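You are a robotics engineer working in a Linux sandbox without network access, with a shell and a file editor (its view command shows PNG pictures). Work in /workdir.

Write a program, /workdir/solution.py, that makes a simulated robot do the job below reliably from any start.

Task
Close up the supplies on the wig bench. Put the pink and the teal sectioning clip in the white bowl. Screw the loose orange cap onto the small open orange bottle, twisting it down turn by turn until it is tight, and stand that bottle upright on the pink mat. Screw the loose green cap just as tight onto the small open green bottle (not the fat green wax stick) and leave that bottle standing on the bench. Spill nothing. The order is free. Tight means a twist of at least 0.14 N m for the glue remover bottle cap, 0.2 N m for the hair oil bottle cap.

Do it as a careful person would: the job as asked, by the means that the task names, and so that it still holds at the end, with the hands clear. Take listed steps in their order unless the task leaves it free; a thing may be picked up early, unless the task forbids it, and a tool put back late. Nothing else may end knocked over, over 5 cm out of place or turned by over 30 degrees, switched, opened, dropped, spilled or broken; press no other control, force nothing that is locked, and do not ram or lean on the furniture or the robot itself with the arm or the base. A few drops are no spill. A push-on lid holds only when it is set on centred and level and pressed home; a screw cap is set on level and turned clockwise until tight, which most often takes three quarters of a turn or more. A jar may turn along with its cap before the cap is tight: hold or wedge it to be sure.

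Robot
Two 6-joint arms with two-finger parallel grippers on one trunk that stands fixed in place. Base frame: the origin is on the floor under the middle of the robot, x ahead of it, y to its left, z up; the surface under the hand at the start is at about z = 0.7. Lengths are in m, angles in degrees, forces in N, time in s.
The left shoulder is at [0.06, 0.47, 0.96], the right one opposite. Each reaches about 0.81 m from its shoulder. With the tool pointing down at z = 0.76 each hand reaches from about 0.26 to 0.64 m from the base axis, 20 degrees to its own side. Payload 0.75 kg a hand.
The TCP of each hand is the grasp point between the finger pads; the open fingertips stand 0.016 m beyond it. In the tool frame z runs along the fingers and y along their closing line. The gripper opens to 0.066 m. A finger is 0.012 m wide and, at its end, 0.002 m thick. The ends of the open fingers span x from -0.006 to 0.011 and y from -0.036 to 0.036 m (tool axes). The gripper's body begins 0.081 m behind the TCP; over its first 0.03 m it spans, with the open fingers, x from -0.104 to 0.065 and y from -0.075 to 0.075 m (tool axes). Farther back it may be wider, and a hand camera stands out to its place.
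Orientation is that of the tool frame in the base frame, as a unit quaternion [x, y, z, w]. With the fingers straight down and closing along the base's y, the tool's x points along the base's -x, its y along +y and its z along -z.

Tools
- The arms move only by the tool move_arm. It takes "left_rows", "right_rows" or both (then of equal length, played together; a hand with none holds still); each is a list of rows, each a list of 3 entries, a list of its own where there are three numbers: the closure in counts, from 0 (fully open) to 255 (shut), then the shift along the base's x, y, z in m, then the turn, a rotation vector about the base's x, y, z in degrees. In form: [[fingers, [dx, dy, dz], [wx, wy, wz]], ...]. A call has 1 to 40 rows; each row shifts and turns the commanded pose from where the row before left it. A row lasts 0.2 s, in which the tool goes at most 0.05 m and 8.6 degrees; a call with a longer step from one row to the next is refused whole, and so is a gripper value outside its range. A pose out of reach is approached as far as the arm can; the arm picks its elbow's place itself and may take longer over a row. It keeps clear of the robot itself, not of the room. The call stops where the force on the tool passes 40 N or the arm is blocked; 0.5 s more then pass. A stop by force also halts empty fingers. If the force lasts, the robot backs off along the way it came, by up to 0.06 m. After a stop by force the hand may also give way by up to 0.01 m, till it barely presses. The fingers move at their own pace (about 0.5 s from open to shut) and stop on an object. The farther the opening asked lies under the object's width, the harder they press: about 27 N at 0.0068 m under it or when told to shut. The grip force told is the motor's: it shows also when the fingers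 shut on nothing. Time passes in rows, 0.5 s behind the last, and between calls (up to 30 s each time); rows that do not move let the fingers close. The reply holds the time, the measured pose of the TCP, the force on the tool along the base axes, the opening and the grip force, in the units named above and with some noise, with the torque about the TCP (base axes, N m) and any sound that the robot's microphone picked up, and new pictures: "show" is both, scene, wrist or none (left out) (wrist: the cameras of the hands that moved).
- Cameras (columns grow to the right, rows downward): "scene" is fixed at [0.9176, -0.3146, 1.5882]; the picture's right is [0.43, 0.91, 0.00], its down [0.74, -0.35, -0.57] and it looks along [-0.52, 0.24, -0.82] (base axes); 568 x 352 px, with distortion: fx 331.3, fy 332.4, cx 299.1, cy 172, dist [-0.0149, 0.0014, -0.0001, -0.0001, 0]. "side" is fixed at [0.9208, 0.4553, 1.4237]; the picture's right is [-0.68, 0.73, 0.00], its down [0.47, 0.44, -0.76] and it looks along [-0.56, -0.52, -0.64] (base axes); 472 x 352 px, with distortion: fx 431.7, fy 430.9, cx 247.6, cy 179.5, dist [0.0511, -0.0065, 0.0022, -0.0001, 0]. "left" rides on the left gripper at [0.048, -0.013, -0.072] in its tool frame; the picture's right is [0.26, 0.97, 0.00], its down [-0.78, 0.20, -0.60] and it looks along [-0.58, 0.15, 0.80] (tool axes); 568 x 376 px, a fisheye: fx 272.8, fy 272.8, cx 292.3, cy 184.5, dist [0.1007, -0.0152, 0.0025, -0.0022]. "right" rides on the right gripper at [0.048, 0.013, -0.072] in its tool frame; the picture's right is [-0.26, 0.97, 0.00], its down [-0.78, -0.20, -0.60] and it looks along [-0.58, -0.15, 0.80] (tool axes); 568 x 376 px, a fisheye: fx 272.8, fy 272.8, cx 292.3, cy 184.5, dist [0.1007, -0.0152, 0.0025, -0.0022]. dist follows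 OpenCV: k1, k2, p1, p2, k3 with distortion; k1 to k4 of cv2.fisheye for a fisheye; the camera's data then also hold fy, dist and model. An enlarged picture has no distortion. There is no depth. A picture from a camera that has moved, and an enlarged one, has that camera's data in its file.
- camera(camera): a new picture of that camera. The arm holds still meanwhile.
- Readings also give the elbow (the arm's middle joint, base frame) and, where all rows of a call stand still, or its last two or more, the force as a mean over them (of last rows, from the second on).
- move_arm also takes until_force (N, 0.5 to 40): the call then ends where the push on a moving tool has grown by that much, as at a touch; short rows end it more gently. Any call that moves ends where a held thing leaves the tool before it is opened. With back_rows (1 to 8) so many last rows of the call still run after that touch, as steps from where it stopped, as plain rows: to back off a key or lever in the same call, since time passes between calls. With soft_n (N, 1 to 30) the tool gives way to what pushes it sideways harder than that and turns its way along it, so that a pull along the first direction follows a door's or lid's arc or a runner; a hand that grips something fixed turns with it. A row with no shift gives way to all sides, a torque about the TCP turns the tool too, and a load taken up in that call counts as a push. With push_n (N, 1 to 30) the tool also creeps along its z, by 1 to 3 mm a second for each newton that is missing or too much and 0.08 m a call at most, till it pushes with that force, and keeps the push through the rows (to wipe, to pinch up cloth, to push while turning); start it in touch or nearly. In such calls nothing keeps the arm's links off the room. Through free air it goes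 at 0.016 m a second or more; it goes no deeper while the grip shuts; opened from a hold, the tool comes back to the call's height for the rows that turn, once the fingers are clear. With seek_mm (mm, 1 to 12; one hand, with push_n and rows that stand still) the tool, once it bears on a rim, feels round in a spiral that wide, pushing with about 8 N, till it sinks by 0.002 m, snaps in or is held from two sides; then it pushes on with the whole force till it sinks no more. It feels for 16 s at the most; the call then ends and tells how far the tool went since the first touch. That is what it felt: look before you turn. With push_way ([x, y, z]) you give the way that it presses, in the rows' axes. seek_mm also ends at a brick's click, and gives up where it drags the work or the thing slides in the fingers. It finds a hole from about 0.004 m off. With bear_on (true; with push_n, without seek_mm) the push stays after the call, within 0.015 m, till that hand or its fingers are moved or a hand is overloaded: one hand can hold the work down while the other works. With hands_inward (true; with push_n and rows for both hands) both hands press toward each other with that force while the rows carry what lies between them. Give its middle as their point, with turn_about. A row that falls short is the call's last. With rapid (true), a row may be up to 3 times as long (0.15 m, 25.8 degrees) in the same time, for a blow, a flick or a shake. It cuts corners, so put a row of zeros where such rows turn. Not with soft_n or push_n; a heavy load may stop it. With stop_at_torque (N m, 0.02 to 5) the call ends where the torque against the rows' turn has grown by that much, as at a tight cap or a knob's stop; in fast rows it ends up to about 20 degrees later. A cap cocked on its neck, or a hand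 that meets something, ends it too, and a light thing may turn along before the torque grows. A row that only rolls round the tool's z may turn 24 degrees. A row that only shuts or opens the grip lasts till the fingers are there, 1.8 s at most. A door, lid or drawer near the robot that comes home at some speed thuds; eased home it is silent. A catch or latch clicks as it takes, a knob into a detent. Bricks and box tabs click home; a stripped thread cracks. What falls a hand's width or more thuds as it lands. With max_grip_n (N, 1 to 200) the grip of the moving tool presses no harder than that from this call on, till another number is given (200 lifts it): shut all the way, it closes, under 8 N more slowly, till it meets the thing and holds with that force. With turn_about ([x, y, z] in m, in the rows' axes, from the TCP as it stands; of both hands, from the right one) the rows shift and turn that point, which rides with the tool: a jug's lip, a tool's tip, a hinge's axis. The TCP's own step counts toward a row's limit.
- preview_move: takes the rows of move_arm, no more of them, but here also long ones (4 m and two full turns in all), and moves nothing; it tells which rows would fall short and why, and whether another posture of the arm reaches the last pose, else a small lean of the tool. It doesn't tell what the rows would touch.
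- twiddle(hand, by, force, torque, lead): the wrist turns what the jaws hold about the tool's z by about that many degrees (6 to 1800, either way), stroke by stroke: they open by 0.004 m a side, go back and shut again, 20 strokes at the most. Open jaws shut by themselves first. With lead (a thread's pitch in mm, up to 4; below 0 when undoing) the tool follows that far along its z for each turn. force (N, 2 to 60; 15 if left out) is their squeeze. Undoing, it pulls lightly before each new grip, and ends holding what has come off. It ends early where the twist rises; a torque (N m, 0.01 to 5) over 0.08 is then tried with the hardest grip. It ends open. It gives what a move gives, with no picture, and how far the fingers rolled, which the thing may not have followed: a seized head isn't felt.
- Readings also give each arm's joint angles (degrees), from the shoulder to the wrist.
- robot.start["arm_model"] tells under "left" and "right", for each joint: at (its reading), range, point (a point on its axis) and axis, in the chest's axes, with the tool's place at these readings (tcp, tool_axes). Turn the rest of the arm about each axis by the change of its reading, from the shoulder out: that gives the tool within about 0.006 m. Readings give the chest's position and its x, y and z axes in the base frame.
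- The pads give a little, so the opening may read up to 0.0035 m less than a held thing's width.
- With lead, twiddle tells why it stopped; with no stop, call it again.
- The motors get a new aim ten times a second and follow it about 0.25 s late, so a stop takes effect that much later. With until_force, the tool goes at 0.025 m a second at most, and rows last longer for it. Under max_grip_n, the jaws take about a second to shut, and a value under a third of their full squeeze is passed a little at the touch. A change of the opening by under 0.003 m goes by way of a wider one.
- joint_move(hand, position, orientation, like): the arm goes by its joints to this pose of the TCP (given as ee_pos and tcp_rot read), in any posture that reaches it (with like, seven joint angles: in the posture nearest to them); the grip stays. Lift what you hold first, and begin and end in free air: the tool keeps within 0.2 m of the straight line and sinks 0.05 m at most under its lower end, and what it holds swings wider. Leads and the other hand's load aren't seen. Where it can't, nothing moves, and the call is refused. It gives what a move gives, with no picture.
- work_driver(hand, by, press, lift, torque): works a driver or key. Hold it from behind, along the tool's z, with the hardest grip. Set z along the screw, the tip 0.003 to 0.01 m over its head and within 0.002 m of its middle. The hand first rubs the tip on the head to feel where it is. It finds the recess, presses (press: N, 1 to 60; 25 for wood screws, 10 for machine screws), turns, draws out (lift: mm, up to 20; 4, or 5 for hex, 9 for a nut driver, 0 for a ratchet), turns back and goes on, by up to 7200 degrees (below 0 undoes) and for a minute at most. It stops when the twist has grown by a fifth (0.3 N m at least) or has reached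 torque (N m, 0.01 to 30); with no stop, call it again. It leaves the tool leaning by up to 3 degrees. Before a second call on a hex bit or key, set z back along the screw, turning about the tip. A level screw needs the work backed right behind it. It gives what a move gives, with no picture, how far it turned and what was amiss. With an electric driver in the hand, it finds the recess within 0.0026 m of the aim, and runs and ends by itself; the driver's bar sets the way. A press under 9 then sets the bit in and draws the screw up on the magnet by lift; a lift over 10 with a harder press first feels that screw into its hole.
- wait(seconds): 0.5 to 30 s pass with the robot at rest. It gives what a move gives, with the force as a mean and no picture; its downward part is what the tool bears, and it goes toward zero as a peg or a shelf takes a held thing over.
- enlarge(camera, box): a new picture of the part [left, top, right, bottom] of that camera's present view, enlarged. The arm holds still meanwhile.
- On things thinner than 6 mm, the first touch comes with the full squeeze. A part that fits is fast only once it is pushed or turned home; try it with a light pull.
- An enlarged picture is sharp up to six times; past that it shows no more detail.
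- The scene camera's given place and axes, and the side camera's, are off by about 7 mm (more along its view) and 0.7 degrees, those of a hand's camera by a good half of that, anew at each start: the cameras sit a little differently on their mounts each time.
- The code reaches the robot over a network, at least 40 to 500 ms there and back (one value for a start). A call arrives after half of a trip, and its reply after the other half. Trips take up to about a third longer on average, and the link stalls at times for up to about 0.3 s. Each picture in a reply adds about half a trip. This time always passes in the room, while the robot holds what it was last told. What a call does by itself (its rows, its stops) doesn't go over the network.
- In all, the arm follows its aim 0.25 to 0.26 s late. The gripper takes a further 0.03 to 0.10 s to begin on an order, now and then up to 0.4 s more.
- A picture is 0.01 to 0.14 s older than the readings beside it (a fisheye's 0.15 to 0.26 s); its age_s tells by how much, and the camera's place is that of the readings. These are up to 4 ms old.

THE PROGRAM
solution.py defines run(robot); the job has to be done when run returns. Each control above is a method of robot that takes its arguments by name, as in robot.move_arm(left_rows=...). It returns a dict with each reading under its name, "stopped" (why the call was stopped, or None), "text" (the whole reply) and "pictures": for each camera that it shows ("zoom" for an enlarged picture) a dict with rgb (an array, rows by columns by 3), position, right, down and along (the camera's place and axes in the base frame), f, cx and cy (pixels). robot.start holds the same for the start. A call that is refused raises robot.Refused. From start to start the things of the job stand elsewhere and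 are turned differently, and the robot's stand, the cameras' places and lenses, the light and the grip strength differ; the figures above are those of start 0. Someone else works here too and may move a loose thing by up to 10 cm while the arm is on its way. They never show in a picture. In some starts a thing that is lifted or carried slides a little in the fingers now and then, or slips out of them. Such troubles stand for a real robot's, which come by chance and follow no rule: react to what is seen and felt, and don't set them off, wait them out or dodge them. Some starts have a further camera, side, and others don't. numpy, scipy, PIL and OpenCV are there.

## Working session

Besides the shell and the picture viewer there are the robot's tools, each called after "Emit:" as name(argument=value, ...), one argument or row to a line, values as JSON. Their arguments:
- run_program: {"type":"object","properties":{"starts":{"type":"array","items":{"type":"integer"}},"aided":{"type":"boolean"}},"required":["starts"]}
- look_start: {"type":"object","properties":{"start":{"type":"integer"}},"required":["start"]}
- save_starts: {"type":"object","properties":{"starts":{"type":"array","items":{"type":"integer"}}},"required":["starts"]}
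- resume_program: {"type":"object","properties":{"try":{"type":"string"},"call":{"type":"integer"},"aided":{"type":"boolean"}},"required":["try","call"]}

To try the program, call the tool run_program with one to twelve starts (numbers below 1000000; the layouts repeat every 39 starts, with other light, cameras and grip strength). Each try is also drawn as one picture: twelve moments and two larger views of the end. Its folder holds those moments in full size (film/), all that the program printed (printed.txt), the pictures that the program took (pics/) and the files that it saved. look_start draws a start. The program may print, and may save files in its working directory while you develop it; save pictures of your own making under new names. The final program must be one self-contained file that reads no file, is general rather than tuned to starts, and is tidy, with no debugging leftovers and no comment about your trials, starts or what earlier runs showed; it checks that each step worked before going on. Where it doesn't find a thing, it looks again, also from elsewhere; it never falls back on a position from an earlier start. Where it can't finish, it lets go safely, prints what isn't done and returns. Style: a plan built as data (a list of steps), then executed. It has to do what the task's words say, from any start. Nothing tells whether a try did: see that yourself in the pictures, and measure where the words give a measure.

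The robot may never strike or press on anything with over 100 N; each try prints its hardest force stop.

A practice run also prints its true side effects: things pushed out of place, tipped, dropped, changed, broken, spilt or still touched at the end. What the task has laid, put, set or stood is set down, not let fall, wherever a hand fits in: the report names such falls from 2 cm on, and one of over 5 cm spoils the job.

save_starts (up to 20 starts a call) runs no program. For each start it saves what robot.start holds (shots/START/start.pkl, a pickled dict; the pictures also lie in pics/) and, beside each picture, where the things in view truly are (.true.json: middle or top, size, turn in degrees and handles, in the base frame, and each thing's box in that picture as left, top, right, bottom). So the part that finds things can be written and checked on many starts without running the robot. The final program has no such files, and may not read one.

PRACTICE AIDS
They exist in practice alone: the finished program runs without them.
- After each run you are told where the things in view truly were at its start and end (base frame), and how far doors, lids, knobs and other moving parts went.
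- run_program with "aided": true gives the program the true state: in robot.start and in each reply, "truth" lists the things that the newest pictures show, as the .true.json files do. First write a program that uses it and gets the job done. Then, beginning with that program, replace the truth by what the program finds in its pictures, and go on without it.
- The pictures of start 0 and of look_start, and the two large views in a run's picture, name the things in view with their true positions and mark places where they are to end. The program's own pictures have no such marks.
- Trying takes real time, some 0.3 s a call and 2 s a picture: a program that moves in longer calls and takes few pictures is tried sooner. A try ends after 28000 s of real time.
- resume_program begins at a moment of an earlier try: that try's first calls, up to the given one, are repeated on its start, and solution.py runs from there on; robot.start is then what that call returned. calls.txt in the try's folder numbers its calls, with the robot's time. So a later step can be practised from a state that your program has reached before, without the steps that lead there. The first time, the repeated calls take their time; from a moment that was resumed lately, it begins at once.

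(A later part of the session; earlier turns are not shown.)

```bash
cd /workdir; cat src/35_things.py src/40_arm.py
```

```text
# ---------------------------------------------------------------- the things

@dataclass(eq=False)
class Shape:
    """A kind of thing. Its frame has the origin in the middle of the underside; a clip's x runs to its tip.

    probes are groups of (points, colour or None for its own, wanted) that tell it in a picture; for
    round things their x points to the camera. balls (x, y, z, radius) stand for it when it is carried.
    """
    name: str
    outline: Callable
    points: np.ndarray
    probes: list
    balls: np.ndarray = None
    width: float = 0.0
    opening: float = FULL_OPENING
    tolerance: float = 0.0007

    def __post_init__(self):
        self.radius, self.height = norm(self.points[:, :2]).max(), self.points[:, 2].max()


CAP = Shape(
    "cap", cap_outline, ring(CAP_RADIUS, (0, CAP_HEIGHT / 2, CAP_HEIGHT)),
    [(np.r_[ring(0.007, [CAP_HEIGHT], range(0, 360, 60)), ring(0.009, [0.007], (-40, 0, 40))], None, True),
     (ring(0.019, [0], (-40, 0, 40)), None, False),
     (ring(0.019, [CAP_HEIGHT + 0.003], (140, 180, 220)), None, False),
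     *[(ring(0.019, [0.008], (side * 65, side * 90, side * 115)), None, False) for side in (-1, 1)],
     (np.r_[ring(0.026, [0], range(-90, 91, 30)), ring(0.026, [CAP_HEIGHT], range(90, 271, 30))], "plain", True)],
    balls=np.array([[0, 0, 0.008, 0.014]]), width=2 * CAP_RADIUS, opening=0.044)
BOTTLE = Shape(
    "bottle", bottle_outline, np.r_[ring(BOTTLE_RADIUS, np.linspace(0, 0.068, 6)), CAP.points + SCREWED * UP],
    [(ring(BOTTLE_RADIUS - 0.002, (0.018, 0.028, 0.038, 0.047), (-40, 0, 40)), None, True),
     (ring(BOTTLE_RADIUS - 0.002, [0.066], (-50, -17, 17, 50)), "white", True),
     (np.r_[ring(0.025, (0.015, 0.04), (-90, 90)), ring(0.023, [0], (-45, 0, 45))], None, False),
     (ring(0.012, (0.106, 0.116), (120, 180, 240)), None, False)],
    balls=lattice([0], [0], (0.014, 0.036, 0.058, 0.08), [0.019]), width=2 * BOTTLE_RADIUS, opening=0.06)
CLOSED_BOTTLE = replace(BOTTLE, outline=closed_outline)
BOWL = Shape(
    "bowl", bowl_outline,
    np.concatenate([ring(radius, [height], range(0, 360, 10))
                    for radius, height in np.linspace((BOWL_FOOT_RADIUS, 0), (BOWL_RADIUS, BOWL_HEIGHT), 5)]),
    [(np.r_[ring(0.056, [BOWL_HEIGHT], range(0, 360, 20)), ring(0.03, [0.04], range(0, 360, 60))], None, True),
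     (ring(0.075, [BOWL_HEIGHT], range(80, 281, 20)), None, False),
     (ring(0.085, [0], range(-60, 61, 20)), "wood", True)],
    tolerance=0.0018)
CLIP = Shape(
    "clip", clip_outline, filled(np.concatenate([*clip_corners(-1), *clip_corners(1)])),
    [*[(lattice(np.linspace(0, end * 0.048, 7), [0], [0.009]), None, True) for end in (-1, 1)],
     *[(lattice(span(0.048, 0.016), [side * 0.024], [0.008]), None, False) for side in (-1, 1)],
     *[(lattice((end * 0.075, end * 0.087), [0], [0.008]), None, False) for end in (-1, 1)],
     (lattice(span(0.048, 0.024), (-0.028, 0.028), [0.008]), "plain", True)],
    balls=lattice(span(0.045, 0.015), [0], [0.009], [0.013]), width=0.015, opening=0.036, tolerance=0.0009)


@dataclass(eq=False)
class Thing:
    """pose is None while it is not found; base is the thing that it has been put in or on."""
    colour: str
    shape: Shape
    pose: Pose = None
    base: "Thing" = None

    def __str__(self):
        return f"the {self.colour} {self.shape.name}"

    def points(self):
        return self.pose(self.shape.points)

    def drop(self):
        """Notes that it is to be looked for on the bench under its last place."""
        self.pose, self.base = upright(over(self.pose.p, 0), bearing(self.pose.R[:, 0])), None

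    def candidates(self, views, spots):
        """The likeliest places for it among the spots, as (score, pose), the best first."""
        colours = {colour or self.colour for _, colour, _ in self.shape.probes}
        masks = [{colour: view.mask(colour) for colour in colours} for view in views]
        middle = spots + self.shape.probes[0][0][0, 2] * UP
        hints = sum(pick(mask[self.colour] * view.free, view.project(middle)) for view, mask in zip(views, masks))
        spots = spots[hints > 0.3 * np.maximum(sum(view.sees(middle) for view in views), 1)]
        yaws = np.arange(0.0, 180, 5) if self.shape is CLIP else np.zeros(1)
        spots, yaws = np.repeat(spots, len(yaws), 0), np.tile(yaws, len(spots))
        scores = np.ones(len(spots))
        for local, colour, wanted in self.shape.probes:
            hits, seen = 0.0, 0.0
            for view, mask in zip(views, masks):
                angles = (yaws if self.shape is CLIP else bearing(view.pose.p - spots))[:, None]
                pixels = view.project(spots[:, None] + local[:, :1] * heading(angles)
                                      + local[:, 1:2] * heading(angles + 90) + local[:, 2:] * UP)
                free, coloured = pick(view.free, pixels), pick(mask[colour or self.colour], pixels)
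                hits, seen = hits + free * (coloured if wanted else 1 - coloured), seen + free
            scores *= ((hits + (0.025 if wanted else 0.04)) / (seen + 0.05)).mean(1) ** (0.6 if colour else 1)
            spots, yaws, scores = (part[scores > 0.15] for part in (spots, yaws, scores))
        found = []
        while len(scores) and len(found) < 3:
            best = scores.argmax()
            found.append((scores[best], upright(spots[best], yaws[best])))
            others = (apart(spots, spots[best]) > 0.06) & (scores > 0.5 * found[0][0])
            spots, yaws, scores = (part[others] for part in (spots, yaws, scores))
        return found

    def fit(self, view, pose, radius=0.016):
        """Its pose in the view, at the height of the given one and near it, and the share of its outline found."""
        shifts = lattice(span(radius, 0.002), span(radius, 0.002), [0])
        leeway = np.array([5, 5, 0, 0, 0, 6 if self.shape is CLIP else 0])
        fits = []
        for yaw in (0, 180) if self.shape is CLIP else (0,):
            start = search_outline(view, self.shape.outline, self.colour, pose.rolled(yaw), shifts)
            fits.append(self.refine(view, start, leeway))
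        return max(fits, key=lambda fit: fit[1])

    def refine(self, view, pose, leeway):
        return fit_outline(view, self.shape.outline, self.colour, pose, leeway, tolerance=self.shape.tolerance)


# ---------------------------------------------------------------- the arms

UPPER_ARM, FOREARM, HAND, CRANK = 0.30585, 0.3, 0.19974, 11.227
JOINT_LOW = np.array([-170, -100, 20, -170, -100, -172])
JOINT_HIGH = np.array([170, 68, 172, 170, 122, 172])
FINGER_CORNERS = np.array([[-0.004, 0, 0.017], [0.011, 0, 0.017], [-0.004, 0.004, 0.017], [0.011, 0.004, 0.017],
                           [-0.03, 0, -0.06], [0.024, 0, -0.06], [-0.03, 0.04, -0.06], [0.024, 0.04, -0.06],
                           [0.02, 0.024, -0.03]])
FINGER_BALLS = np.array([[0.003, 0.001, 0.011, 0.006], [0.003, 0.004, 0, 0.008], [0.002, 0.008, -0.015, 0.013],
                         [0, 0.013, -0.032, 0.018], [-0.003, 0.02, -0.055, 0.026]])
HAND_BALLS = np.array([[0.048, 0.01, -0.08, 0.022], [0, 0.055, -0.1, 0.025], [0, 0.02, -0.1, 0.03]])
WRIST_BALLS = np.array([[-0.08, 0, -0.11, 0.03], [0, 0, -0.14, 0.04], [0, 0, -0.2, 0.04]])
TRAVEL_HEIGHT = 0.16


def tool_axes(yaw, lean=0.0, roll=0.0):
    """Fingers down, then swung by `lean` toward the heading `yaw`, then rolled about themselves."""
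    return about_z(yaw) @ about_y(180 - lean) @ about_z(roll)


def between(start, end, count):
    """Poses on the straight way from start to end, without the start."""
    change = np.r_[1000 * (end.p - start.p), turn_of(end.R @ start.R.T)]
    return [start.nudged(change * share) for share in np.arange(1, count + 1) / count]


def traced(poses):
    """The way through these poses in short steps."""
    steps = poses[:1]
    for start, end in zip(poses, poses[1:]):
        steps += between(start, end, int(max(norm(end.p - start.p) / 0.015, norm(turn_of(end.R @ start.R.T)) / 8)) + 1)
    return steps


def sideways(tool):
    return tool.R[2, 2] > -0.3


def way_out(tool):
    """Where the fingers are just clear of what they were round, and where the hand is clear of everything."""
    near = tool.along(-0.035)
    rise = max(BENCH + TRAVEL_HEIGHT - near.p[2], 0)
    return near, near.shifted(rise * UP) if sideways(tool) else near.along(rise / tool.R[2, 2])


def hand_balls(opening):
    """Balls (x, y, z, radius) in the tool frame that make up a hand."""
    half = np.r_[FINGER_BALLS + [0, opening / 2, 0, 0], HAND_BALLS]
    return np.r_[half, half * [1, -1, 1, 1], WRIST_BALLS]


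def surfaces(balls):
    """Points on each of the balls."""
    return balls[:, None, :3] + balls[:, None, 3:] * unit(lattice(*[(-1, 0, 1)] * 3))


def joint_lags(joints):
    """How far each joint trails its command when it goes down and when it goes up."""
    elbow, wrist, tip = np.sin(np.radians(np.cumsum(joints[[1, 2, 4]]) + [CRANK, 0, 0])) * [UPPER_ARM, FOREARM, HAND]
    return np.array([[-0.15, -1.55 - 5 * elbow, -0.8 + 2 * tip, -0.2, -0.25 - 2 * tip, -0.2],
                     [0.15, 0.6 - 1.9 * (elbow + wrist + tip), 0.15 + tip, 0.2, 0.25 - tip, 0.2]])


class Arm:
    """One arm. Poses are those on the bench map unless they are called motor poses."""

    def __init__(self, link, side):
        self.link, self.side = link, side
        self.mirror = -1 if side == "left" else 1
        self.shoulder = np.array([0.06, -0.47 * self.mirror, 0.96])
        self.error = Pose(np.zeros(3), np.eye(3))
        self.aim = self.reading()
        self.trim = np.zeros((2, 6))
        self.opening = FULL_OPENING
        self.mount = None  # the camera in the tool frame
        self.held, self.load = None, None  # the carried thing, and its pose in the tool frame

    def read(self, name):
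        return np.array(self.link.readings[f"{self.side}_{name}"])

    def reading(self):
        return Pose(self.read("ee_pos"), Rotation.from_quat(self.read("tcp_rot")).as_matrix())

    def azimuth(self, point):
        return bearing(point - self.shoulder)

    def pose(self):
        motor = self.reading()
        frame = about_z(self.azimuth(motor.p))
        return Pose(motor.p + frame @ self.error.p, frame @ self.error.R @ frame.T @ motor.R)

    def to_motor(self, pose):
        point = pose.p
        for _ in range(3):
            frame = about_z(self.azimuth(point))
            point = pose.p - frame @ self.error.p
        return Pose(point, frame @ self.error.R.T @ frame.T @ pose.R)

    def found_at(self, pose):
        """Notes where the tool truly is now."""
        motor = self.reading()
        frame = about_z(self.azimuth(motor.p))
        self.error = Pose((pose.p - motor.p) @ frame, frame.T @ pose.R @ motor.R.T @ frame)

    def forward(self, joints):
        base = about_z(self.mirror * joints[0])
        upper, fore = base @ about_y(joints[1] + CRANK), base @ about_y(joints[1] + joints[2])
        axes = fore @ about_z(self.mirror * joints[3]) @ about_y(joints[4]) @ about_z(self.mirror * joints[5])
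        return Pose(self.shoulder + UPPER_ARM * upper[:, 2] + FOREARM * fore[:, 2] + HAND * axes[:, 2], axes)

    def inverse(self, motor):
        wrist = motor.p - HAND * motor.R[:, 2] - self.shoulder
        reach = norm(wrist)
        raised, dropped = (np.degrees(np.arccos(min((a * a + reach * reach - b * b) / (2 * a * reach), 1)))
                           for a, b in ((UPPER_ARM, FOREARM), (FOREARM, UPPER_ARM)))
        upper, fore = tilt_of(wrist / reach) - raised, tilt_of(wrist / reach) + dropped
        rest = (about_z(bearing(wrist)) @ about_y(fore)).T @ motor.R
        sign = 1 if rest[0, 2] >= 0 else -1
        roll, bend = bearing(sign * rest[:, 2]), sign * tilt_of(rest[:, 2])
        twist = bearing(((about_z(roll) @ about_y(bend)).T @ rest)[:, 0])
        return np.array([self.mirror * bearing(wrist), upper - CRANK, fore - upper + CRANK,
                         self.mirror * roll, bend, self.mirror * twist])

    def joints(self, pose):
        return self.inverse(self.to_motor(pose))

    def reaches(self, pose, spare=0.0):
        joints = self.joints(pose.shifted(spare * heading(self.azimuth(pose.p))))
        bend = -joints[4] if sideways(pose) else joints[4]
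        return bend > 12 and np.all((joints > JOINT_LOW) & (joints < JOINT_HIGH))

    def strain(self, pose):
        """A cost for a twisted wrist and a stretched arm."""
        joints = self.joints(pose)
        return (0.3 * (joints[5] / 90) ** 2 + 0.3 * (joints[3] / 45) ** 2
                + max(joints[1] - 62, 0) ** 2 / 30 + max(45 - joints[2], 0) ** 2 / 400)

    def lookout(self, inward, distance=0.33, lean=-10):
        """A pose high over the bench, turned by that angle toward the other arm."""
        yaw = self.mirror * inward
        return Pose(over(self.shoulder + distance * heading(yaw), 0.32), tool_axes(yaw, lean))

    def send(self, aims):
        """Commands these motor poses one after the other."""
        rows, closure = [], int(round(255 * (1 - self.opening / FULL_OPENING)))
        for aim in aims:
            shift, rotation = aim.p - self.aim.p, turn_of(aim.R @ self.aim.R.T)
            parts = int(max(norm(shift) / 0.048, norm(rotation) / 8.3)) + 1
            rows += [[closure, (shift / parts).tolist(), (rotation / parts).tolist()]] * parts
            self.aim = aim
        for index in range(0, len(rows), 40):
            self.move("move_arm", **{f"{self.side}_rows": rows[index:index + 40]})

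    def move(self, name, **arguments):
        reply = self.link.call(name, **arguments)
        if self.held:
            self.held.pose = self.pose() @ self.load
        if reply["stopped"] or "out of reach" in reply["text"]:
            self.aim = self.reading()
            raise Trouble(f"the {self.side} arm stopped: {reply['stopped'] or 'out of reach'}")

    def glide(self, goal, speed=0.06, free=True):
        """Goes straight to the goal, leading each joint by its lag. In free air it learns the lags."""
        start, end = self.reading(), self.to_motor(goal)
        count = int(max(norm(end.p - start.p) / (0.2 * speed), norm(turn_of(end.R @ start.R.T)) / 6)) + 1
        before = self.inverse(start)
        lag, aims = self.inverse(self.aim) - before, []
        for pose in between(start, end, count):
            joints = self.inverse(pose)
            rising, moving = joints > before, np.abs(joints - before) * count > 0.04
            lag = np.where(moving, np.choose(rising, joint_lags(joints) + self.trim), lag)
            aims.append(self.forward(joints + lag))
            before = joints
        self.send(aims + aims[-1:])
        if free and norm(self.reading().p - end.p) > 0.014:
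            raise Trouble(f"the {self.side} hand met something")
        reached = self.inverse(self.reading())
        for j in np.flatnonzero(moving & free):
            self.trim[int(rising[j]), j] += np.clip(joints[j] - reached[j], -0.6, 0.6)

    def rest(self):
        """Takes the lead off the joints, so that they do not creep on."""
        joints = self.inverse(self.reading())
        self.send([self.forward(joints + (joint_lags(joints) + self.trim).mean(0))])

    def is_at(self, goal, tolerance):
        pose = self.pose()
        return norm((pose.p - goal.p) * [1, 1, 0.7]) < tolerance and norm(turn_of(pose.R @ goal.R.T)) < 800 * tolerance

    def settle(self, goal, tolerance=0.0015, speed=0.06):
        for _ in range(6):
            self.glide(goal, speed)
            if self.is_at(goal, tolerance):
                break
        self.rest()

    def swing(self, goal):
        """Goes by the joints, through free air."""
        joints = self.joints(goal)
        joints += np.choose(joints > self.inverse(self.reading()), joint_lags(joints))
        aim = self.forward(joints)
        self.move("joint_move", hand=self.side, position=aim.p.tolist(), like=np.insert(joints, 2, 0).tolist(),
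                  orientation=Rotation.from_matrix(aim.R).as_quat().tolist())
        self.aim, self.trim = aim, np.zeros((2, 6))

    def twist(self, angle):
        """Rolls the hand clockwise and returns the torque that is read against it."""
        self.send([self.aim.rolled(angle)])
        return -self.read("moment") @ self.reading().R[:, 2]

    def grip(self, opening):
        if opening != self.opening:
            self.opening = opening
            self.send([self.aim])

    def grips(self, thing):
        return -0.005 < self.read("width") - thing.shape.width < 0.002

    def fingers(self):
        """Points all through each finger."""
        corners = FINGER_CORNERS + [0, self.read("width") / 2 - 0.0005, 0]
        return [self.pose()(filled(corners * [1, side, 1])) for side in (1, -1)]

    def body(self):
        """Points on each of the balls that make up the arm."""
        pose, elbow = self.pose(), self.read("elbow")
        links = np.r_[np.linspace(self.shoulder, elbow, 7), np.linspace(elbow, pose.along(-HAND).p, 7)]
        return np.r_[surfaces(np.c_[links, np.full(len(links), 0.05)]), pose(surfaces(hand_balls(self.read("width"))))]


class Link:
    """The calls to the robot, and its latest readings."""

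    def __init__(self, robot):
        self.robot, self.readings = robot, robot.start

    def call(self, name, **arguments):
        try:
            reply = getattr(self.robot, name)(**arguments)
        except self.robot.Refused as refusal:
            raise Trouble(f"{name} was refused: {refusal}") from refusal
        if "left_ee_pos" in reply:
            self.readings = reply
        return reply
```

```bash
cd /workdir; cat src/50_eyes.py src/60_planner.py
```

```text
# ---------------------------------------------------------------- looking

LEAST_MATCH = 0.12
LEAST_SUPPORT = {"cap": 0.6, "bottle": 0.4, "bowl": 0.45, "clip": 0.65}


class Eyes:
    """Takes the pictures, and keeps the bench map and the poses of the things and the hands up to date."""

    def __init__(self, link, arms, things):
        self.link, self.arms, self.things = link, {arm.side: arm for arm in arms}, things
        self.bench, self.wood = Bench(), {}
        pictures = link.readings["pictures"]
        middle = over(np.mean([arm.pose().p for arm in arms], 0) + [0.15, 0, 0], 0)
        for arm in arms:
            view = View(pictures[arm.side])
            tool = search_outline(view, finger_outline, "dark", arm.pose(), lattice(*[span(0.009, 0.0015)] * 3))
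            tool, _ = fit_outline(view, finger_outline, "dark", tool, np.array([3, 3, 3, 0, 0, 0]), 0.003)
            arm.mount = tool.inverse() @ view.pose
        self.latest = {camera: self.view_of(pictures[camera], camera) for camera in ("scene", *self.arms)}
        for camera, view in self.latest.items():
            view.wood = self.wood[camera] = self.bench.wood_tone(view, middle)
        self.map_bench(self.latest["scene"], middle)

    def view_of(self, picture, camera):
        view = View(picture, camera)
        view.wood = self.wood.get(camera, view.wood)
        if camera in self.arms:
            view.pose = self.arms[camera].pose() @ self.arms[camera].mount
        for side, arm in self.arms.items():
            for part in arm.fingers() if side == camera else arm.body():
                view.hide(part, 0 if side == camera else 0.001)
        return view

    def enlarged(self, camera, centre, half):
        size = self.latest[camera].free.shape[::-1]
        centre = np.clip(centre, 0, size)
        box = np.clip([centre - half, centre + half], 0, size).astype(int).ravel().tolist()
        return self.view_of(self.link.call("enlarge", camera=camera, box=box)["pictures"]["zoom"], camera)

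    def zoom(self, camera, point, radius):
        """An enlarged picture of what lies within that radius of the point."""
        lens = copy.copy(self.latest[camera])
        if camera in self.arms:
            lens.pose = self.arms[camera].pose() @ self.arms[camera].mount
        return self.enlarged(camera, lens.project(point), max(radius * lens.scale(point), 24))

    def map_bench(self, scene, middle):
        size = np.array(scene.free.shape[::-1])
        half = 0.22 * scene.scale(middle) * size / size[0]
        for centre in scene.project(middle) + 2 * half * lattice((-1, 0, 1), (-1, 0, 1)):
            if np.all((centre > -half / 2) & (centre < size + half / 2)):
                self.bench.add(self.enlarged("scene", centre, half + 4))

    def known(self):
        return [thing for thing in self.things if thing.pose]

    def view(self, camera, mapping=False):
        """A new picture. That of a hand's camera also tells where the hand is."""
        view = self.latest[camera] = self.view_of(self.link.call("camera", camera=camera)["pictures"][camera], camera)
        if camera in self.arms:
            arm = self.arms[camera]
            share, matched = self.bench.register(view)
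            if share > LEAST_MATCH:
                arm.found_at(view.pose @ arm.mount.inverse())
                if mapping:
                    self.bench.extend(matched)
                    self.bench.add(view)
            view.pose = arm.pose() @ arm.mount
        return view

    def close_look(self, camera, thing, pose):
        shape = thing.shape
        view = self.zoom(camera, pose.along(shape.height / 2).p, max(shape.radius, shape.height / 2) + 0.02)
        return view.without([arm.held for arm in self.arms.values() if arm.side == camera and arm.held not in (None, thing)])

    def inspect(self, camera, thing, pose):
        """Fits the thing's outline to an enlarged picture of that place."""
        return thing.fit(self.close_look(camera, thing, pose), pose)

    def confirm(self, thing, views, candidates):
        """The best of the candidates whose outline shows in a close look, or None."""
        best, found = 0.0, None
        for score, pose in candidates:
            showing = [view for view in views if score > best and view.sees(pose(thing.shape.points)).mean() > 0.8]
            for view in sorted(showing, key=lambda view: -view.scale(pose.p))[:2]:
                fitted, support = self.inspect(view.camera, thing, pose)
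                if support > LEAST_SUPPORT[thing.shape.name]:
                    best, found = max((best, found), (score * support, fitted), key=first)
                    break
        return found

    def find(self, thing, views):
        """Looks for the thing where it was, and then wherever the views show something like it."""
        if thing.base:
            return thing.shape is CAP or any(self.shows_inside(view, thing) for view in views)
        others = [other for other in self.known() if other is not thing and other.shape is not BOWL and not other.base]
        views = [view.without(others) for view in views]
        spots, found = lattice(np.arange(0.15, 0.82, 0.003), np.arange(-0.75, 0.6, 0.003), [BENCH]), None
        if thing.pose:
            spots, found = spots[apart(spots, thing.pose.p) < 0.35], self.confirm(thing, views, [(1, thing.pose)])
        found = found or self.confirm(thing, views, thing.candidates(views, spots))
        if found:
            self.note(thing, found)
        return bool(found)

    def note(self, thing, pose):
        for other in self.known():
            if other.base is thing:
                other.pose = other.pose.shifted(pose.p - thing.pose.p)
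        thing.pose = pose

    def survey(self, things):
        """Looks for the things with every camera. Returns those that did not show."""
        views = [self.view(camera, mapping=True) for camera in self.latest]
        missing = [thing for thing in things if not self.find(thing, views)]
        for view in views:
            self.bench.learn(view, self.known())
        return missing

    def shows_inside(self, view, clip):
        """Whether the view shows the clip's colour inside its bowl."""
        disc = lattice(span(0.045, 0.003), span(0.045, 0.003), [0.04])
        pixels = view.project(clip.base.pose(disc[norm(disc[:, :2]) < 0.045]))
        return pick(view.mask(clip.colour) * view.free, pixels).mean() > 0.06

    def measure(self, arm, thing):
        """Measures with the hand's camera where the thing stands."""
        if sideways(arm.pose()):
            return self.sight(arm, thing)
        view = self.view(arm.side)
        pose, support = self.inspect(arm.side, thing, thing.pose)
        if support < LEAST_SUPPORT[thing.shape.name]:
            raise Trouble(f"{thing} does not show where it was")
        self.note(thing, pose)
        self.bench.learn(view, self.known())

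    def locate(self, view, thing, pose, radius, leeway):
        """The thing's pose in a view from close by, where its size tells its distance; or None."""
        steps = span(radius, 0.002)
        pose = search_outline(view, thing.shape.outline, thing.colour, pose, lattice(steps, steps, steps))
        for _ in range(2):
            pose, support = thing.refine(view, pose, np.array(leeway))
        return pose if support > LEAST_SUPPORT[thing.shape.name] else None

    def sight(self, arm, bottle):
        """A hand that comes from the side sees no bench; the bottle tells where that hand is."""
        view = self.close_look(arm.side, bottle, bottle.pose)
        seen = self.locate(view, bottle, bottle.pose, 0.014, (8, 8, 8, 5, 5, 0))
        if not seen:
            raise Trouble(f"{bottle} does not show where it was")
        arm.found_at(bottle.pose @ seen.inverse() @ arm.pose())

    def measure_load(self, arm):
        """Measures how the carried thing sits in the fingers."""
        thing = arm.held
        seen = self.locate(self.close_look(arm.side, thing, thing.pose), thing, thing.pose, 0.012, (3, 3, 3, 4, 4, 0))
        if seen:
            thing.pose, arm.load = seen, arm.pose().inverse() @ seen

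    def cap_over(self, holder, cap):
        """The cap's pose in the frame of the bottle that this hand steadies, as that hand's camera shows them."""
        bottle = holder.held
        view = self.zoom(holder.side, bottle.pose.along(0.085).p, 0.04)
        below = self.locate(view, bottle, bottle.pose, 0.002, (2, 2, 2, 1, 1, 0)) or bottle.pose
        view.hide(below(np.r_[ring(BOTTLE_RADIUS, [LABEL_TOP]), ring(COLLAR_RADIUS, [NECK_FOOT])]))
        seen = self.locate(view, cap, cap.pose, 0.01, (4, 4, 4, 2, 2, 0))
        if not seen:
            raise Trouble(f"{cap} does not show over its bottle")
        return below.inverse() @ seen


# ---------------------------------------------------------------- choosing holds, places and ways

def hold(contact, pad, lean, yaw=0.0, cant=0.0):
    """The tool pose, in a thing's frame, that puts this point of the pads on that point of the thing."""
    axes = about_z(yaw) @ turn([cant, 0, 0]) @ tool_axes(0, lean)
    return Pose(contact - axes @ pad, axes)


PAD_END, PAD_MIDDLE = np.array([0.003, 0, 0.01]), np.array([0.003, 0, 0.004])
HOLDS = {
    "bottle": [(abs(lean - 15) / 100, hold(0.048 * UP, PAD_MIDDLE, lean)) for lean in (0, 15, 30, 45)],
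    "cap": [(lean / 150, hold(0.009 * UP, PAD_END, lean)) for lean in (0, 12, 24, 35, 45)],
    "clip": [(10 * abs(place + 0.012) + abs(lean) / 100 + abs(cant) / 15, hold([place, 0, 0.008], PAD_END, lean, yaw, cant))
             for place, lean, yaw, cant in lattice((-0.028, -0.012, 0.004), span(30, 15), (0, 180), span(20, 20))]}
SIDE_HOLD = hold(0.058 * UP, [0, 0, 0.008], 80)
TWIST_HOLD = hold(0.009 * UP, [0.001, 0, 0.009], 0)
HALF_STROKE = 48


class Room:
    """What a hand must keep clear of, and what lies low enough that it merely should."""

    def __init__(self, bench, bodies):
        self.tall = cKDTree(np.concatenate([bench.tall_points(), *(body.reshape(-1, 3) for body in bodies)]))
        self.low = cKDTree(bench.low_points())

    def crowding(self, balls, poses, least=0.002):
        """A cost for how close the balls come to anything in these poses."""
        centres = np.array([pose(balls[:, :3]) for pose in poses])
        tall, low = ((tree.query(centres, distance_upper_bound=0.1)[0] - balls[:, 3]).min(0) for tree in (self.tall, self.low))
        if tall.min() < least:
            return np.inf
        return 2 * np.sum(np.maximum(1 - tall / 0.025, 0) ** 2) + 0.5 * np.sum(np.clip(1 - low / 0.008, 0, 2))


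@dataclass
class Station:
    """Where a bottle stands while one hand steadies it, along the pose's x, and the other turns its cap."""
    cost: float
    pose: Pose = None
    holder: Arm = None
    twister: Arm = None

    def points(self):
        tool = self.pose @ SIDE_HOLD
        return np.array([pose(surfaces(hand_balls(BOTTLE.opening))) for pose in (tool, way_out(tool)[0])])


class Planner:
    """Goals for a thing are lists of (cost, its pose); a round thing may be turned in any of them."""

    def __init__(self, arms, eyes):
        self.arms, self.eyes, self.bench = arms, eyes, eyes.bench

    def room(self, *ignored, station=None):
        bodies = [thing.points() for thing in self.eyes.known() if thing not in ignored]
        bodies += [arm.body() for arm in self.arms if arm.held and arm not in ignored]
        return Room(self.bench, bodies + ([station.points()] if station else []))

    def effort(self, arm, tool, opening, room, spare=0.006):
        """The cost of bringing the open hand to this pose and away again."""
        near, high = way_out(tool)
        if not (arm.reaches(tool, spare) and arm.reaches(high, spare) and arm.reaches(near)):
            return np.inf
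        return arm.strain(tool) + room.crowding(hand_balls(opening), [tool, tool.along(-0.018), near, *between(near, high, 4)])

    def easiest(self, arm, thing, grasp, goals, room):
        """The goal that is easiest for this arm with this hold: (cost, pose)."""
        best = np.inf, None
        for cost, goal in sorted(goals, key=first):
            if cost < best[0] and apart(goal.p, arm.shoulder) < 0.75:
                yaws = arm.azimuth(goal.p) + span(90, 15)
                for pose in [goal] if thing.shape is CLIP else [upright(goal.p, yaw) for yaw in yaws]:
                    best = min(best, (cost + self.effort(arm, pose @ grasp, thing.shape.opening, room), pose), key=first)
        return best

    def takings(self, arm, thing, room):
        """The ways for the arm to take the thing, as (cost, its pose, hold), the easiest first."""
        ways = [(*self.easiest(arm, thing, grasp, [(cost, thing.pose)], room), grasp) for cost, grasp in HOLDS[thing.shape.name]]
        return sorted(ways, key=first)

    def transfer(self, thing, goals, arms, ignored=(), station=None):
        """The best (arm, pose of the thing, hold) to take it with and put it at a goal, or None."""
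        least, best = np.inf, None
        for arm in arms:
            there = self.room(thing, *ignored, station=station)
            for cost, pose, grasp in self.takings(arm, thing, self.room(thing, station=station)):
                if cost < least:
                    cost += self.easiest(arm, thing, grasp, goals, there)[0]
                    least, best = min((least, best), (cost, (arm, pose, grasp)), key=first)
        return best

    def route(self, arm, end):
        """Poses for the hand to pass on its way to that one; it keeps low if it can."""
        start, balls = arm.pose(), hand_balls(arm.read("width"))
        if arm.held:
            load = arm.held.shape.balls
            balls = np.r_[balls, np.c_[arm.load(load[:, :3]), load[:, 3]]]
        ends = [Pose(pose.p, about_z(-arm.azimuth(pose.p)) @ pose.R) for pose in (start, end)]
        bends = [(0.0, between(*ends, 2)[0])] + list(itertools.product((-0.14, -0.09, -0.05, 0.05, 0.09, 0.14), between(*ends, 4)[:3]))
        room, least, best = self.room(arm, arm.held), np.inf, None
        for rise, (aside, bend) in itertools.product((0.015, 0.03, 0.06, 0.09, 0.125), bends):
            cost = 25 * rise + 4 * abs(aside)
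            if cost < least:
                point = bend.p + aside * heading(bearing(end.p - start.p) + 90)
                poses = [start, Pose(point, about_z(arm.azimuth(point)) @ bend.R), end]
                level = min(start.p[2] + rise, max(end.p[2] + rise - 0.015, BENCH + 0.2))
                poses = [pose.shifted(max(level - pose.p[2], 0) * UP) for pose in poses] + [end]
                way = traced([start, *poses])[1:]
                cost += room.crowding(balls, way[1:], least=-0.005)
                if cost < least and all(arm.reaches(pose) for pose in way):
                    least, best = cost, poses
        if not best:
            raise Trouble(f"the {arm.side} hand finds no free way")
        return best

    def spots(self, thing, clearance, station=None):
        """Goals on the bare bench with that much room round the thing, cheaper the nearer they are."""
        points = self.bench.ground[::3, ::3][self.bench.bare()[::3, ::3] > thing.shape.radius + 0.012]
        gaps = self.room(thing, *self.arms, station=station).tall.query(points + 0.02 * UP)[0]
        yaws = bearing(thing.pose.R[:, 0]) + (span(135, 45) if thing.shape is CLIP else np.zeros(1))
        return [(8 * apart(point, thing.pose.p), upright(point, yaw))
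                for point in points[gaps > thing.shape.radius + clearance] for yaw in yaws]

    def mat_spots(self, thing):
        depth = self.bench.mat()[::2, ::2]
        room = self.room(thing)
        goals = [upright(point + MAT_HEIGHT * UP) for point in self.bench.ground[::2, ::2][depth > 0.03]]
        return [(30 * (depth.max() - inside) + room.crowding(thing.shape.balls + [0, 0, 0.02, 0.01], [goal]), goal)
                for inside, goal in zip(depth[depth > 0.03], goals)]

    def bowl_spots(self, bowl):
        """A clip is too long to lie flat in the bowl: its tip goes on the floor and its handle on the rim."""
        leaning = [Pose(np.array([-0.015, side * 0.011, 0.036]), about_y(29)) for side in (-1, 1)]
        goals = [upright(bowl.pose.p, yaw) @ pose for yaw in range(0, 360, 20) for pose in leaning]
        for other in self.eyes.known():
            if other.base is bowl:
                goals = [goal for goal in goals if np.abs(other.pose.inverse()(goal(CLIP.balls[:, :3]))[:, 1]).min() > 0.018]
        return [(0.0, goal) for goal in goals]

    def station(self, bottle, cap, *ignored):
        """The best station for the bottle, were the ignored things gone."""
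        room, best = self.room(bottle, *ignored, *([cap] if cap.base else [])), Station(np.inf)
        points = self.bench.ground[::2, ::2][self.bench.bare()[::2, ::2] > BOTTLE_RADIUS + 0.008]
        spots = sorted([(0.0, bottle.pose.p)] + [(1 + 2 * apart(point, bottle.pose.p), point) for point in points], key=first)
        for holder, twister in itertools.permutations(self.arms):
            fetching = 0.0 if cap.base else min(self.takings(twister, cap, room)[0][0], 3)
            for cost, point in spots:
                cost += fetching + (0.0 if cap.base else 40 * max(0.12 - apart(point, cap.pose.p), 0))
                if cost < best.cost and apart(point, twister.shoulder) < 0.6 and apart(point, holder.shoulder) < 0.73:
                    cost += room.crowding(BOTTLE.balls[1:], [upright(point)])
                    for pose in [upright(point, holder.azimuth(point) + yaw) for yaw in span(50, 10)]:
                        total = cost + self.effort(holder, pose @ SIDE_HOLD, BOTTLE.opening, room)
                        if total < best.cost:
                            total += self.effort(twister, pose.along(SEATED) @ TWIST_HOLD, CAP.opening, room)
                        if total < best.cost:
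                            best = Station(total, pose, holder, twister)
        return best
```

```bash
cd /workdir; cat src/70_worker.py src/80_plan.py; cat dev/spies.py dev/wrap.py dev/b.sh
```

```text
# ---------------------------------------------------------------- handling

# Where the hands look from, one after the other: the angle toward the other arm, the distance and the lean.
LOOKOUTS = [(20, 0.33, -10), (50, 0.36, -10), (35, 0.48, 0), (55, 0.3, -25), (0, 0.42, 0)]
TWIST_STEP, TWIST_MARGIN = 6, 0.06


class Worker:
    """What the robot can do with the things. Each skill checks its result and raises Trouble if it failed."""

    def __init__(self, robot, things):
        link = Link(robot)
        self.arms, self.things = [Arm(link, "left"), Arm(link, "right")], things
        self.eyes = Eyes(link, self.arms, things)
        self.planner = Planner(self.arms, self.eyes)
        self.twists = {}
        self.unseen = self.eyes.survey(things)

    def look_round(self):
        """Clears the hands away and finds every thing anew, from as many lookouts as that takes."""
        self.unseen = self.things
        for lookout in LOOKOUTS:
            for arm in sorted(self.arms, key=lambda arm: -arm.mirror * arm.azimuth(arm.pose().p))[::-1]:
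                arm.grip(FULL_OPENING)
                arm.swing(arm.lookout(*lookout))
                arm.rest()
            self.unseen = self.eyes.survey(self.unseen)
            if not self.unseen:
                break

    def travel(self, arm, goal):
        """Takes the empty hand to a pose high over the bench, with the other hand out of its way."""
        other, = (other for other in self.arms if other is not arm)
        if other.held:
            self.follow(arm, goal, 0.15)
        else:
            if not other.is_at(other.lookout(*LOOKOUTS[0]), 0.03):
                other.swing(other.lookout(*LOOKOUTS[0]))
            arm.swing(goal)
        arm.rest()

    def follow(self, arm, goal, speed):
        for pose in self.planner.route(arm, goal):
            if not arm.is_at(pose, 0.004):
                arm.glide(pose, speed)
            if arm.held and not arm.grips(arm.held):
                raise Trouble(f"{arm.held} has left the fingers")

    def reach(self, arm, thing, grasp):
        """Puts the open fingers round the thing, measuring where it stands at each stage."""
        arm.grip(FULL_OPENING)
        self.travel(arm, way_out(thing.pose @ grasp)[1])
        if sideways(grasp):
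            arm.settle(way_out(thing.pose @ grasp)[0].shifted(0.035 * UP), 0.004)
        self.eyes.measure(arm, thing)
        arm.grip(thing.shape.opening)
        arm.settle(way_out(thing.pose @ grasp)[0], 0.003)
        self.eyes.measure(arm, thing)
        self.centre(arm, thing, grasp)

    def centre(self, arm, thing, grasp):
        for _ in range(3):
            arm.settle(thing.pose @ grasp, speed=0.04)
            self.eyes.measure(arm, thing)
            if arm.is_at(thing.pose @ grasp, 0.0025):
                break

    def clasp(self, arm, thing):
        arm.grip(0.0)
        if not arm.grips(thing):
            raise Trouble(f"the fingers did not close on {thing}")

    def take(self, arm, thing, grasp):
        self.reach(arm, thing, grasp)
        load = arm.pose().inverse() @ thing.pose
        self.clasp(arm, thing)
        arm.held, arm.load = thing, load.shifted([0, -load(grasp.along(0.008).p)[1], 0])

    def carry(self, arm, goals, height, ignored=()):
        """Carries the held thing to that height over the easiest goal, and returns the goal."""
        room = self.planner.room(arm, arm.held, *ignored)
        _, goal = self.planner.easiest(arm, arm.held, arm.load.inverse(), goals, room)
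        if not goal:
            raise Trouble(f"there is no room to put {arm.held} down")
        self.follow(arm, goal.shifted(height * UP) @ arm.load.inverse(), 0.07)
        arm.rest()
        if arm.held.shape is not CLIP:
            self.eyes.measure_load(arm)
        return goal

    def lower(self, arm, goal, height=0.008, tolerance=0.002):
        """Lowers the held thing from that height till it bears on what is under the goal."""
        tool = goal @ arm.load.inverse()
        arm.settle(tool.shifted(height * UP), tolerance, 0.04)
        for _ in range(2):
            arm.glide(tool.shifted(-0.003 * UP), 0.02, free=False)

    def release(self, arm, opening):
        arm.rest()
        arm.held = None
        arm.grip(opening)

    def withdraw(self, arm):
        if arm.pose().p[2] < BENCH + TRAVEL_HEIGHT - 0.02:
            for pose, speed in zip(way_out(arm.pose()), (0.05, 0.12)):
                arm.glide(pose, speed)
            arm.rest()

    def put(self, arm, goals, bowl=None):
        """Sets the held thing down at one of the goals, which may lie in a bowl, and draws the hand back."""
        thing = arm.held
        goal = self.carry(arm, goals, 0.07 if bowl else 0.015, self.contents(bowl))
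        if bowl:
            before = bowl.pose.p
            self.eyes.measure(arm, bowl)
            goal = goal.shifted(bowl.pose.p - before)
        else:
            self.eyes.view(arm.side)
        self.lower(arm, goal)
        self.release(arm, thing.shape.opening)
        thing.pose, thing.base = goal, bowl
        self.withdraw(arm)

    def contents(self, bowl):
        return [thing for thing in self.things if bowl and thing.base is bowl]

    def bring(self, thing, goals, bowl=None):
        """Takes the thing to one of the goals; by way of a spot between the arms if neither can do it alone."""
        choice = self.planner.transfer(thing, goals, self.arms, self.contents(bowl))
        if not choice:
            middle = [(cost, pose) for cost, pose in self.planner.spots(thing, 0.04)
                      if all(apart(pose.p, arm.shoulder) < (0.57 if thing.shape is CLIP else 0.64) for arm in self.arms)]
            self.convey(thing, self.planner.transfer(thing, middle, self.arms), middle)
            choice = self.planner.transfer(thing, goals, self.arms, self.contents(bowl))
        self.convey(thing, choice, goals, bowl)

    def convey(self, thing, choice, goals, bowl=None):
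        if not choice:
            raise Trouble(f"neither hand can take {thing} to its place")
        arm, thing.pose, grasp = choice
        self.take(arm, thing, grasp)
        self.put(arm, goals, bowl)
        arm.grip(FULL_OPENING)
        if not bowl:
            self.eyes.measure(arm, thing)
        elif not self.eyes.shows_inside(self.eyes.view(arm.side), thing):
            thing.drop()
            raise Trouble(f"{thing} does not show in {bowl}")

    def put_in(self, clip, bowl):
        self.bring(clip, self.planner.bowl_spots(bowl), bowl)

    def is_in(self, clip, bowl):
        return clip.base is bowl

    def stand_on_mat(self, bottle):
        self.bring(bottle, self.planner.mat_spots(bottle))

    def is_on_mat(self, bottle):
        bench = self.eyes.bench
        return pick(bench.mat(), bench.cells(bottle.pose.p)) > 0

    def screw_on(self, cap, bottle, torque):
        station = self.prepare(cap, bottle)
        holder, twister = station.holder, station.twister
        standing = bottle.pose = Pose(bottle.pose.p, station.pose.R)
        self.take(holder, bottle, SIDE_HOLD)
        if not cap.base:
            self.seat(twister, holder, cap)
        self.tighten(twister, holder, cap, torque)
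        twister.swing(twister.lookout(*LOOKOUTS[0]))
        self.let_stand(holder, standing)

    def is_tight(self, cap, bottle, torque):
        return cap.base is bottle and self.twists.get(cap, 0) >= torque

    def prepare(self, cap, bottle):
        """Stands the bottle where both hands can work on it, with room for them and its cap in reach."""
        station = self.planner.station(bottle, cap)
        for other in self.eyes.known():
            if other.shape.name == "bottle" and other is not bottle and not self.is_on_mat(other):
                roomier = self.planner.station(bottle, cap, other)
                if roomier.cost + 1.5 < station.cost:
                    station = roomier
                    self.bring(other, self.planner.spots(other, 0.07, station))
        if not station.pose:
            raise Trouble(f"there is no place where both hands reach {bottle}")
        if apart(station.pose.p, bottle.pose.p) > 0.002:
            self.bring(bottle, [(0.0, station.pose)])
        if not cap.base and self.planner.takings(station.twister, cap, self.planner.room(cap, station=station))[0][0] > 4:
            spots = self.planner.spots(cap, 0.07, station)
            self.bring(cap, [(cost, pose) for cost, pose in spots if apart(pose.p, station.twister.shoulder) < 0.62])
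        return station

    def seat(self, twister, holder, cap):
        """Sets the cap level on the neck of the steadied bottle."""
        bottle = holder.held
        neck = [(0.0, bottle.pose.along(BOTTLE_HEIGHT))]
        choice = self.planner.transfer(cap, neck, [twister], [bottle])
        if not choice:
            raise Trouble(f"the {twister.side} hand cannot bring {cap} to its bottle")
        _, cap.pose, grasp = choice
        self.take(twister, cap, grasp)
        goal = self.carry(twister, neck, 0.022, [bottle])
        self.eyes.view(twister.side)
        for _ in range(4):
            for _ in range(2):
                twister.settle(goal.along(0.018) @ twister.load.inverse())
                seen = bottle.pose @ self.eyes.cap_over(holder, cap)
                twister.found_at(twister.pose().shifted(seen.p - cap.pose.p))
            self.lower(twister, goal.along(SEATED - BOTTLE_HEIGHT), BOTTLE_HEIGHT - SEATED + 0.005, 0.001)
            if (holder.pose() @ holder.load).inverse()(cap.pose.p)[2] < SEATED + 0.004 and twister.grips(cap):
                self.release(twister, CAP.opening)
                cap.base, bottle.shape = bottle, CLOSED_BOTTLE
                return self.withdraw(twister)
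        raise Trouble(f"{cap} does not sink onto the neck")

    def tighten(self, twister, holder, cap, torque):
        """Turns the cap clockwise, stroke by stroke, till the twist is well over that torque."""
        cap.pose = upright(holder.held.pose.along(SEATED).p, bearing(holder.pose().R[:, 2]))
        rolls = [roll for roll in span(HALF_STROKE, TWIST_STEP) if twister.reaches(cap.pose @ TWIST_HOLD.rolled(1.1 * roll))]
        if len(rolls) < 6:
            raise Trouble(f"the {twister.side} hand cannot turn {cap} there")
        grasp = TWIST_HOLD.rolled(rolls[0])
        self.reach(twister, cap, grasp)
        friction, twist = np.mean([twister.twist(3) for _ in range(9)][1:]), 0.0
        for _ in range(int(720 / (rolls[-1] - rolls[0]))):
            self.centre(twister, cap, grasp)
            self.clasp(twister, cap)
            twister.send([twister.aim.shifted(-0.012 * UP)])
            readings = []
            while len(readings) < len(rolls) - 1 and twist < torque + TWIST_MARGIN:
                readings.append(twister.twist(TWIST_STEP) - friction)
                twist = max(twist, np.sum(readings[-3:]) / 3)
            self.release(twister, CAP.opening)
            if twist >= torque + TWIST_MARGIN or np.mean(readings) >= torque:
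                break
        self.withdraw(twister)
        seen = self.eyes.cap_over(holder, cap)
        if twist < torque or seen.p[2] > SEATED or tilt_of(seen.R[:, 2]) > 6:
            raise Trouble(f"{cap} is not down tight (twist {twist:.2f} N m, rim {1000 * seen.p[2]:.0f} mm high)")
        self.twists[cap] = twist

    def let_stand(self, holder, standing):
        """The hand that steadies a bottle makes sure that it stands on the bench, and leaves it."""
        bottle = holder.held
        standing = Pose(over(bottle.pose.p, standing.p[2] - BENCH), standing.R)
        holder.glide(standing.shifted(-0.002 * UP) @ holder.load.inverse(), 0.02, free=False)
        holder.held, bottle.pose = None, standing
        holder.grip(FULL_OPENING)
        self.withdraw(holder)

    def let_go(self, arm):
        """Sets down whatever the hand still holds, and draws it back."""
        thing = arm.held
        if thing and not arm.grips(thing):
            arm.held = None
            thing.drop()
        elif thing and sideways(arm.pose()):
            self.let_stand(arm, upright(over(thing.pose.p, 0), bearing(thing.pose.R[:, 0])))
        elif thing:
            self.put(arm, self.planner.spots(thing, 0.02))
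        arm.grip(max(arm.opening, min(arm.read("width") + 0.02, FULL_OPENING)))
        self.withdraw(arm)

    def start_over(self):
        """Lets go with both hands, the steadying one last, and looks at everything again."""
        for _ in range(3):
            try:
                for arm in sorted(self.arms, key=lambda arm: sideways(arm.pose())):
                    self.let_go(arm)
                return self.look_round()
            except Trouble as trouble:
                print(f"While letting go: {trouble}.")


# ---------------------------------------------------------------- the plan

@dataclass
class Step:
    text: str
    action: Callable
    check: Callable
    arguments: tuple
    tries: int = 6

    def unseen(self, worker):
        return [thing for thing in worker.unseen if thing in self.arguments]

    def is_done(self, worker):
        return not self.unseen(worker) and self.check(worker, *self.arguments)

    def attempt(self, worker):
        self.tries -= 1
        if self.unseen(worker):
            self.tries -= 2
            raise Trouble(f"{self.unseen(worker)[0]} is not to be seen")
        self.action(worker, *self.arguments)


def make_plan():
    """The things of the job, in the order in which they are looked for, and its steps."""
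    bowl, teal, pink = Thing("white", BOWL), Thing("teal", CLIP), Thing("pink", CLIP)
    orange, green = Thing("orange", BOTTLE), Thing("green", BOTTLE)
    orange_cap, green_cap = Thing("orange", CAP), Thing("green", CAP)
    return [bowl, orange, green, orange_cap, green_cap, teal, pink], [
        Step("put the pink clip in the bowl", Worker.put_in, Worker.is_in, (pink, bowl)),
        Step("put the teal clip in the bowl", Worker.put_in, Worker.is_in, (teal, bowl)),
        Step("screw the orange cap tight", Worker.screw_on, Worker.is_tight, (orange_cap, orange, 0.14)),
        Step("stand the orange bottle on the mat", Worker.stand_on_mat, Worker.is_on_mat, (orange,)),
        Step("screw the green cap tight", Worker.screw_on, Worker.is_tight, (green_cap, green, 0.2)),
    ]


def run(robot):
    things, plan = make_plan()
    worker = Worker(robot, things)

    def pending():
        return [step for step in plan if step.tries > 0 and not step.is_done(worker)]

    worker.start_over()
    while pending():
        try:
            while pending():
                step = pending()[0]
                step.attempt(worker)
        except Trouble as trouble:
            print(f"Trying to {step.text}: {trouble}.")
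        worker.start_over()
    for step in plan:
        print(f"{'Done' if step.is_done(worker) else 'NOT DONE'}: {step.text}.")
    for cap, twist in worker.twists.items():
        print(f"Twist measured on {cap}: {twist:.2f} N m.")
for n in 'look_round take put bring screw_on seat tighten let_stand start_over carry'.split(): spy(Worker,n,True)
spy(Planner,'transfer'); spy(Planner,'route',tail=lambda *a:'')
_st=Planner.station
def _s(s,*a):
    t0=_time.process_time(); r=_st(s,*a); out('station',*map(fmt,a),'%.2f'%r.cost,fmt(r.pose),'holder',fmt(r.holder),'%.0fs'%(_time.process_time()-t0)); return r
Planner.station=_s
_rf=Thing.refine
def _r(s,*a): r=_rf(s,*a); OBJ['sup']=r[1]; OBJ['lastfit']=(a[0],copy.copy(s),a[1],r); return r
Thing.refine=_r
spy(Eyes,'locate',tail=lambda s,v,t,*a:'%.2f '%OBJ['sup']+tr(t)); spy(Eyes,'cap_over',tail=lambda s,h,c:tr(h.held)); spy(Eyes,'shows_inside',tail=lambda s,v,t:tr(t))
spy(Worker,'lower',tail=lambda s,a,g,*k:'at '+fmt(a.held.pose)+' F%s '%a.read('ft_force')+tr(a.held))
_tw=Arm.twist; TW=[]
def _t(s,a): r=_tw(s,a); TW.append(r); return r
Arm.twist=_t
_rl=Worker.release
def _re(s,a,o):
    if TW: out('twists',(np.array(TW)*100).round().astype(int).tolist(),'w',a.read('width'),[(T[n]['yaw'],T[n]['tilt']) for n in TN.values() if 'bottle' in n and n in T]); TW.clear()
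    _rl(s,a,o)
Worker.release=_re


# ======== dev logging
import pickle as _pk, time as _time, traceback as _tb
np.set_printoptions(precision=3, suppress=True, linewidth=200)
LOG=[]; T={}; OBJ={}; _F=[None]; _D=[0]
TN={'white bowl':'tint bowl','pink clip':'pink clip jaw','teal clip':'teal clip jaw','orange bottle':'glue remover bottle','green bottle':'hair oil bottle','orange cap':'glue remover bottle cap','green cap':'hair oil bottle cap'}
def out(*a): print('%d'%(len(LOG)-1),' '*_D[0],*a,file=_F[0],flush=True)
def fmt(x):
    if isinstance(x,Pose):
        z=x.R[:,2]
        if z[2]>.5: return '(%.4f %.4f %.4f y%.0f t%.0f)'%(*x.p,bearing(x.R[:,0]),tilt_of(z))
        return '(%.4f %.4f %.4f y%.0f l%.0f)'%(*x.p,wrap(bearing(x.R[:,1])-90),-np.degrees(np.arcsin(x.R[2,0])))
    if isinstance(x,Arm): return x.side
    if isinstance(x,Thing): return str(x)[4:]
    if isinstance(x,(float,np.floating)): return '%.3g'%x
    if isinstance(x,(list,tuple)): return '['+' '.join(map(fmt,x))+']' if len(x)<6 else '[%d]'%len(x)
    if isinstance(x,np.ndarray): return str(x) if x.size<7 else '<%d>'%len(x)
    if x is None or isinstance(x,(str,int,bool,np.bool_)): return str(x)
    return '_'
def note(d):
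    for t in d.get('truth') or []:
        n=t['name']; o=T.get(n); T[n]=t
def tr(th):
    t=T.get(TN[str(th)[4:]]); return 'true %s y%s t%s'%(t['centre'],t.get('yaw'),t.get('tilt')) if t else ''
_call=Link.call
def _lc(s,name,**k):
    d=_call(s,name,**k); LOG.append((name,k,d)); note(d)
    e=' | '.join(l[:200] for l in d['text'].split('\n') if not l.startswith(('left_','right_','chest','truth','clock')) and 'allow a turn' not in l)
    if name not in('camera','enlarge') and (e or d['stopped']): out('!!',name,d['stopped'],e)
    return d
Link.call=_lc
def spy(cls,name,nest=False,tail=None):
    f=getattr(cls,name,None)
    if f is None: return
    def g(s,*a,**k):
        OBJ[cls.__name__]=s; t0=_time.process_time()
        if nest: out('>',name,*map(fmt,a)); _D[0]+=1
        try: r=f(s,*a,**k)
        except Trouble as e:
            if not hasattr(e,'told'): e.told=1; out('XX',name,*map(fmt,a),e)
            raise
        finally: _D[0]-=nest
        dt=_time.process_time()-t0
        if not nest: out(name,*[fmt(x) for x in a if fmt(x)!='_'],'->',fmt(r),tail(s,*a) if tail else '','%.0fs'%dt if dt>2 else '')
        return r
    setattr(cls,name,g)
_reg=Bench.register
def _rg(s,v): r=_reg(s,v); OBJ['share']=r[0]; return r
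Bench.register=_rg
spy(Eyes,'view',tail=lambda s,c,*a: '%.2f %s %s'%(OBJ['share'],(s.arms[c].error.p*1e3).round(1),turn_of(s.arms[c].error.R).round(1)) if c!='scene' else '')
spy(Eyes,'inspect',tail=lambda s,c,t,*a: tr(t)); spy(Thing,'candidates')
spy(Arm,'settle',tail=lambda s,g,*a: '%s e%s %.1f'%(s.side,((s.pose().p-g.p)*1e3).round(1),norm(turn_of(s.pose().R@g.R.T))))
spy(Arm,'grip',tail=lambda s,*a: '%s w%s f%s'%(s.side,s.read('width'),s.read('gripper_force')))
exec(open('/workdir/dev/spies.py').read())
VIEWS={}
_vo=Eyes.view_of
def _v(s,p,c): v=_vo(s,p,c); VIEWS[len(LOG)-1]=v if OBJ.get('keep') else None; return v
Eyes.view_of=_v
_run=run
def run(robot,path='trace.txt'):
    LOG.clear(); T.clear(); VIEWS.clear(); LOG.append(('start',{},robot.start)); note(robot.start); _F[0]=open(path,'w'); _D[0]=0
    try: _run(robot)
    except Exception:
        out(_tb.format_exc()); raise
    finally:
        if path=='trace.txt': _pk.dump(LOG,open('log.pkl','wb'))
#!/bin/bash
# dev build (with logging); "final" builds the plain program
cd /workdir; if [ "$1" = final ]; then cat src/*.py > solution.py; else cat src/*.py dev/wrap.py > solution.py; fi; python -m py_compile solution.py
```

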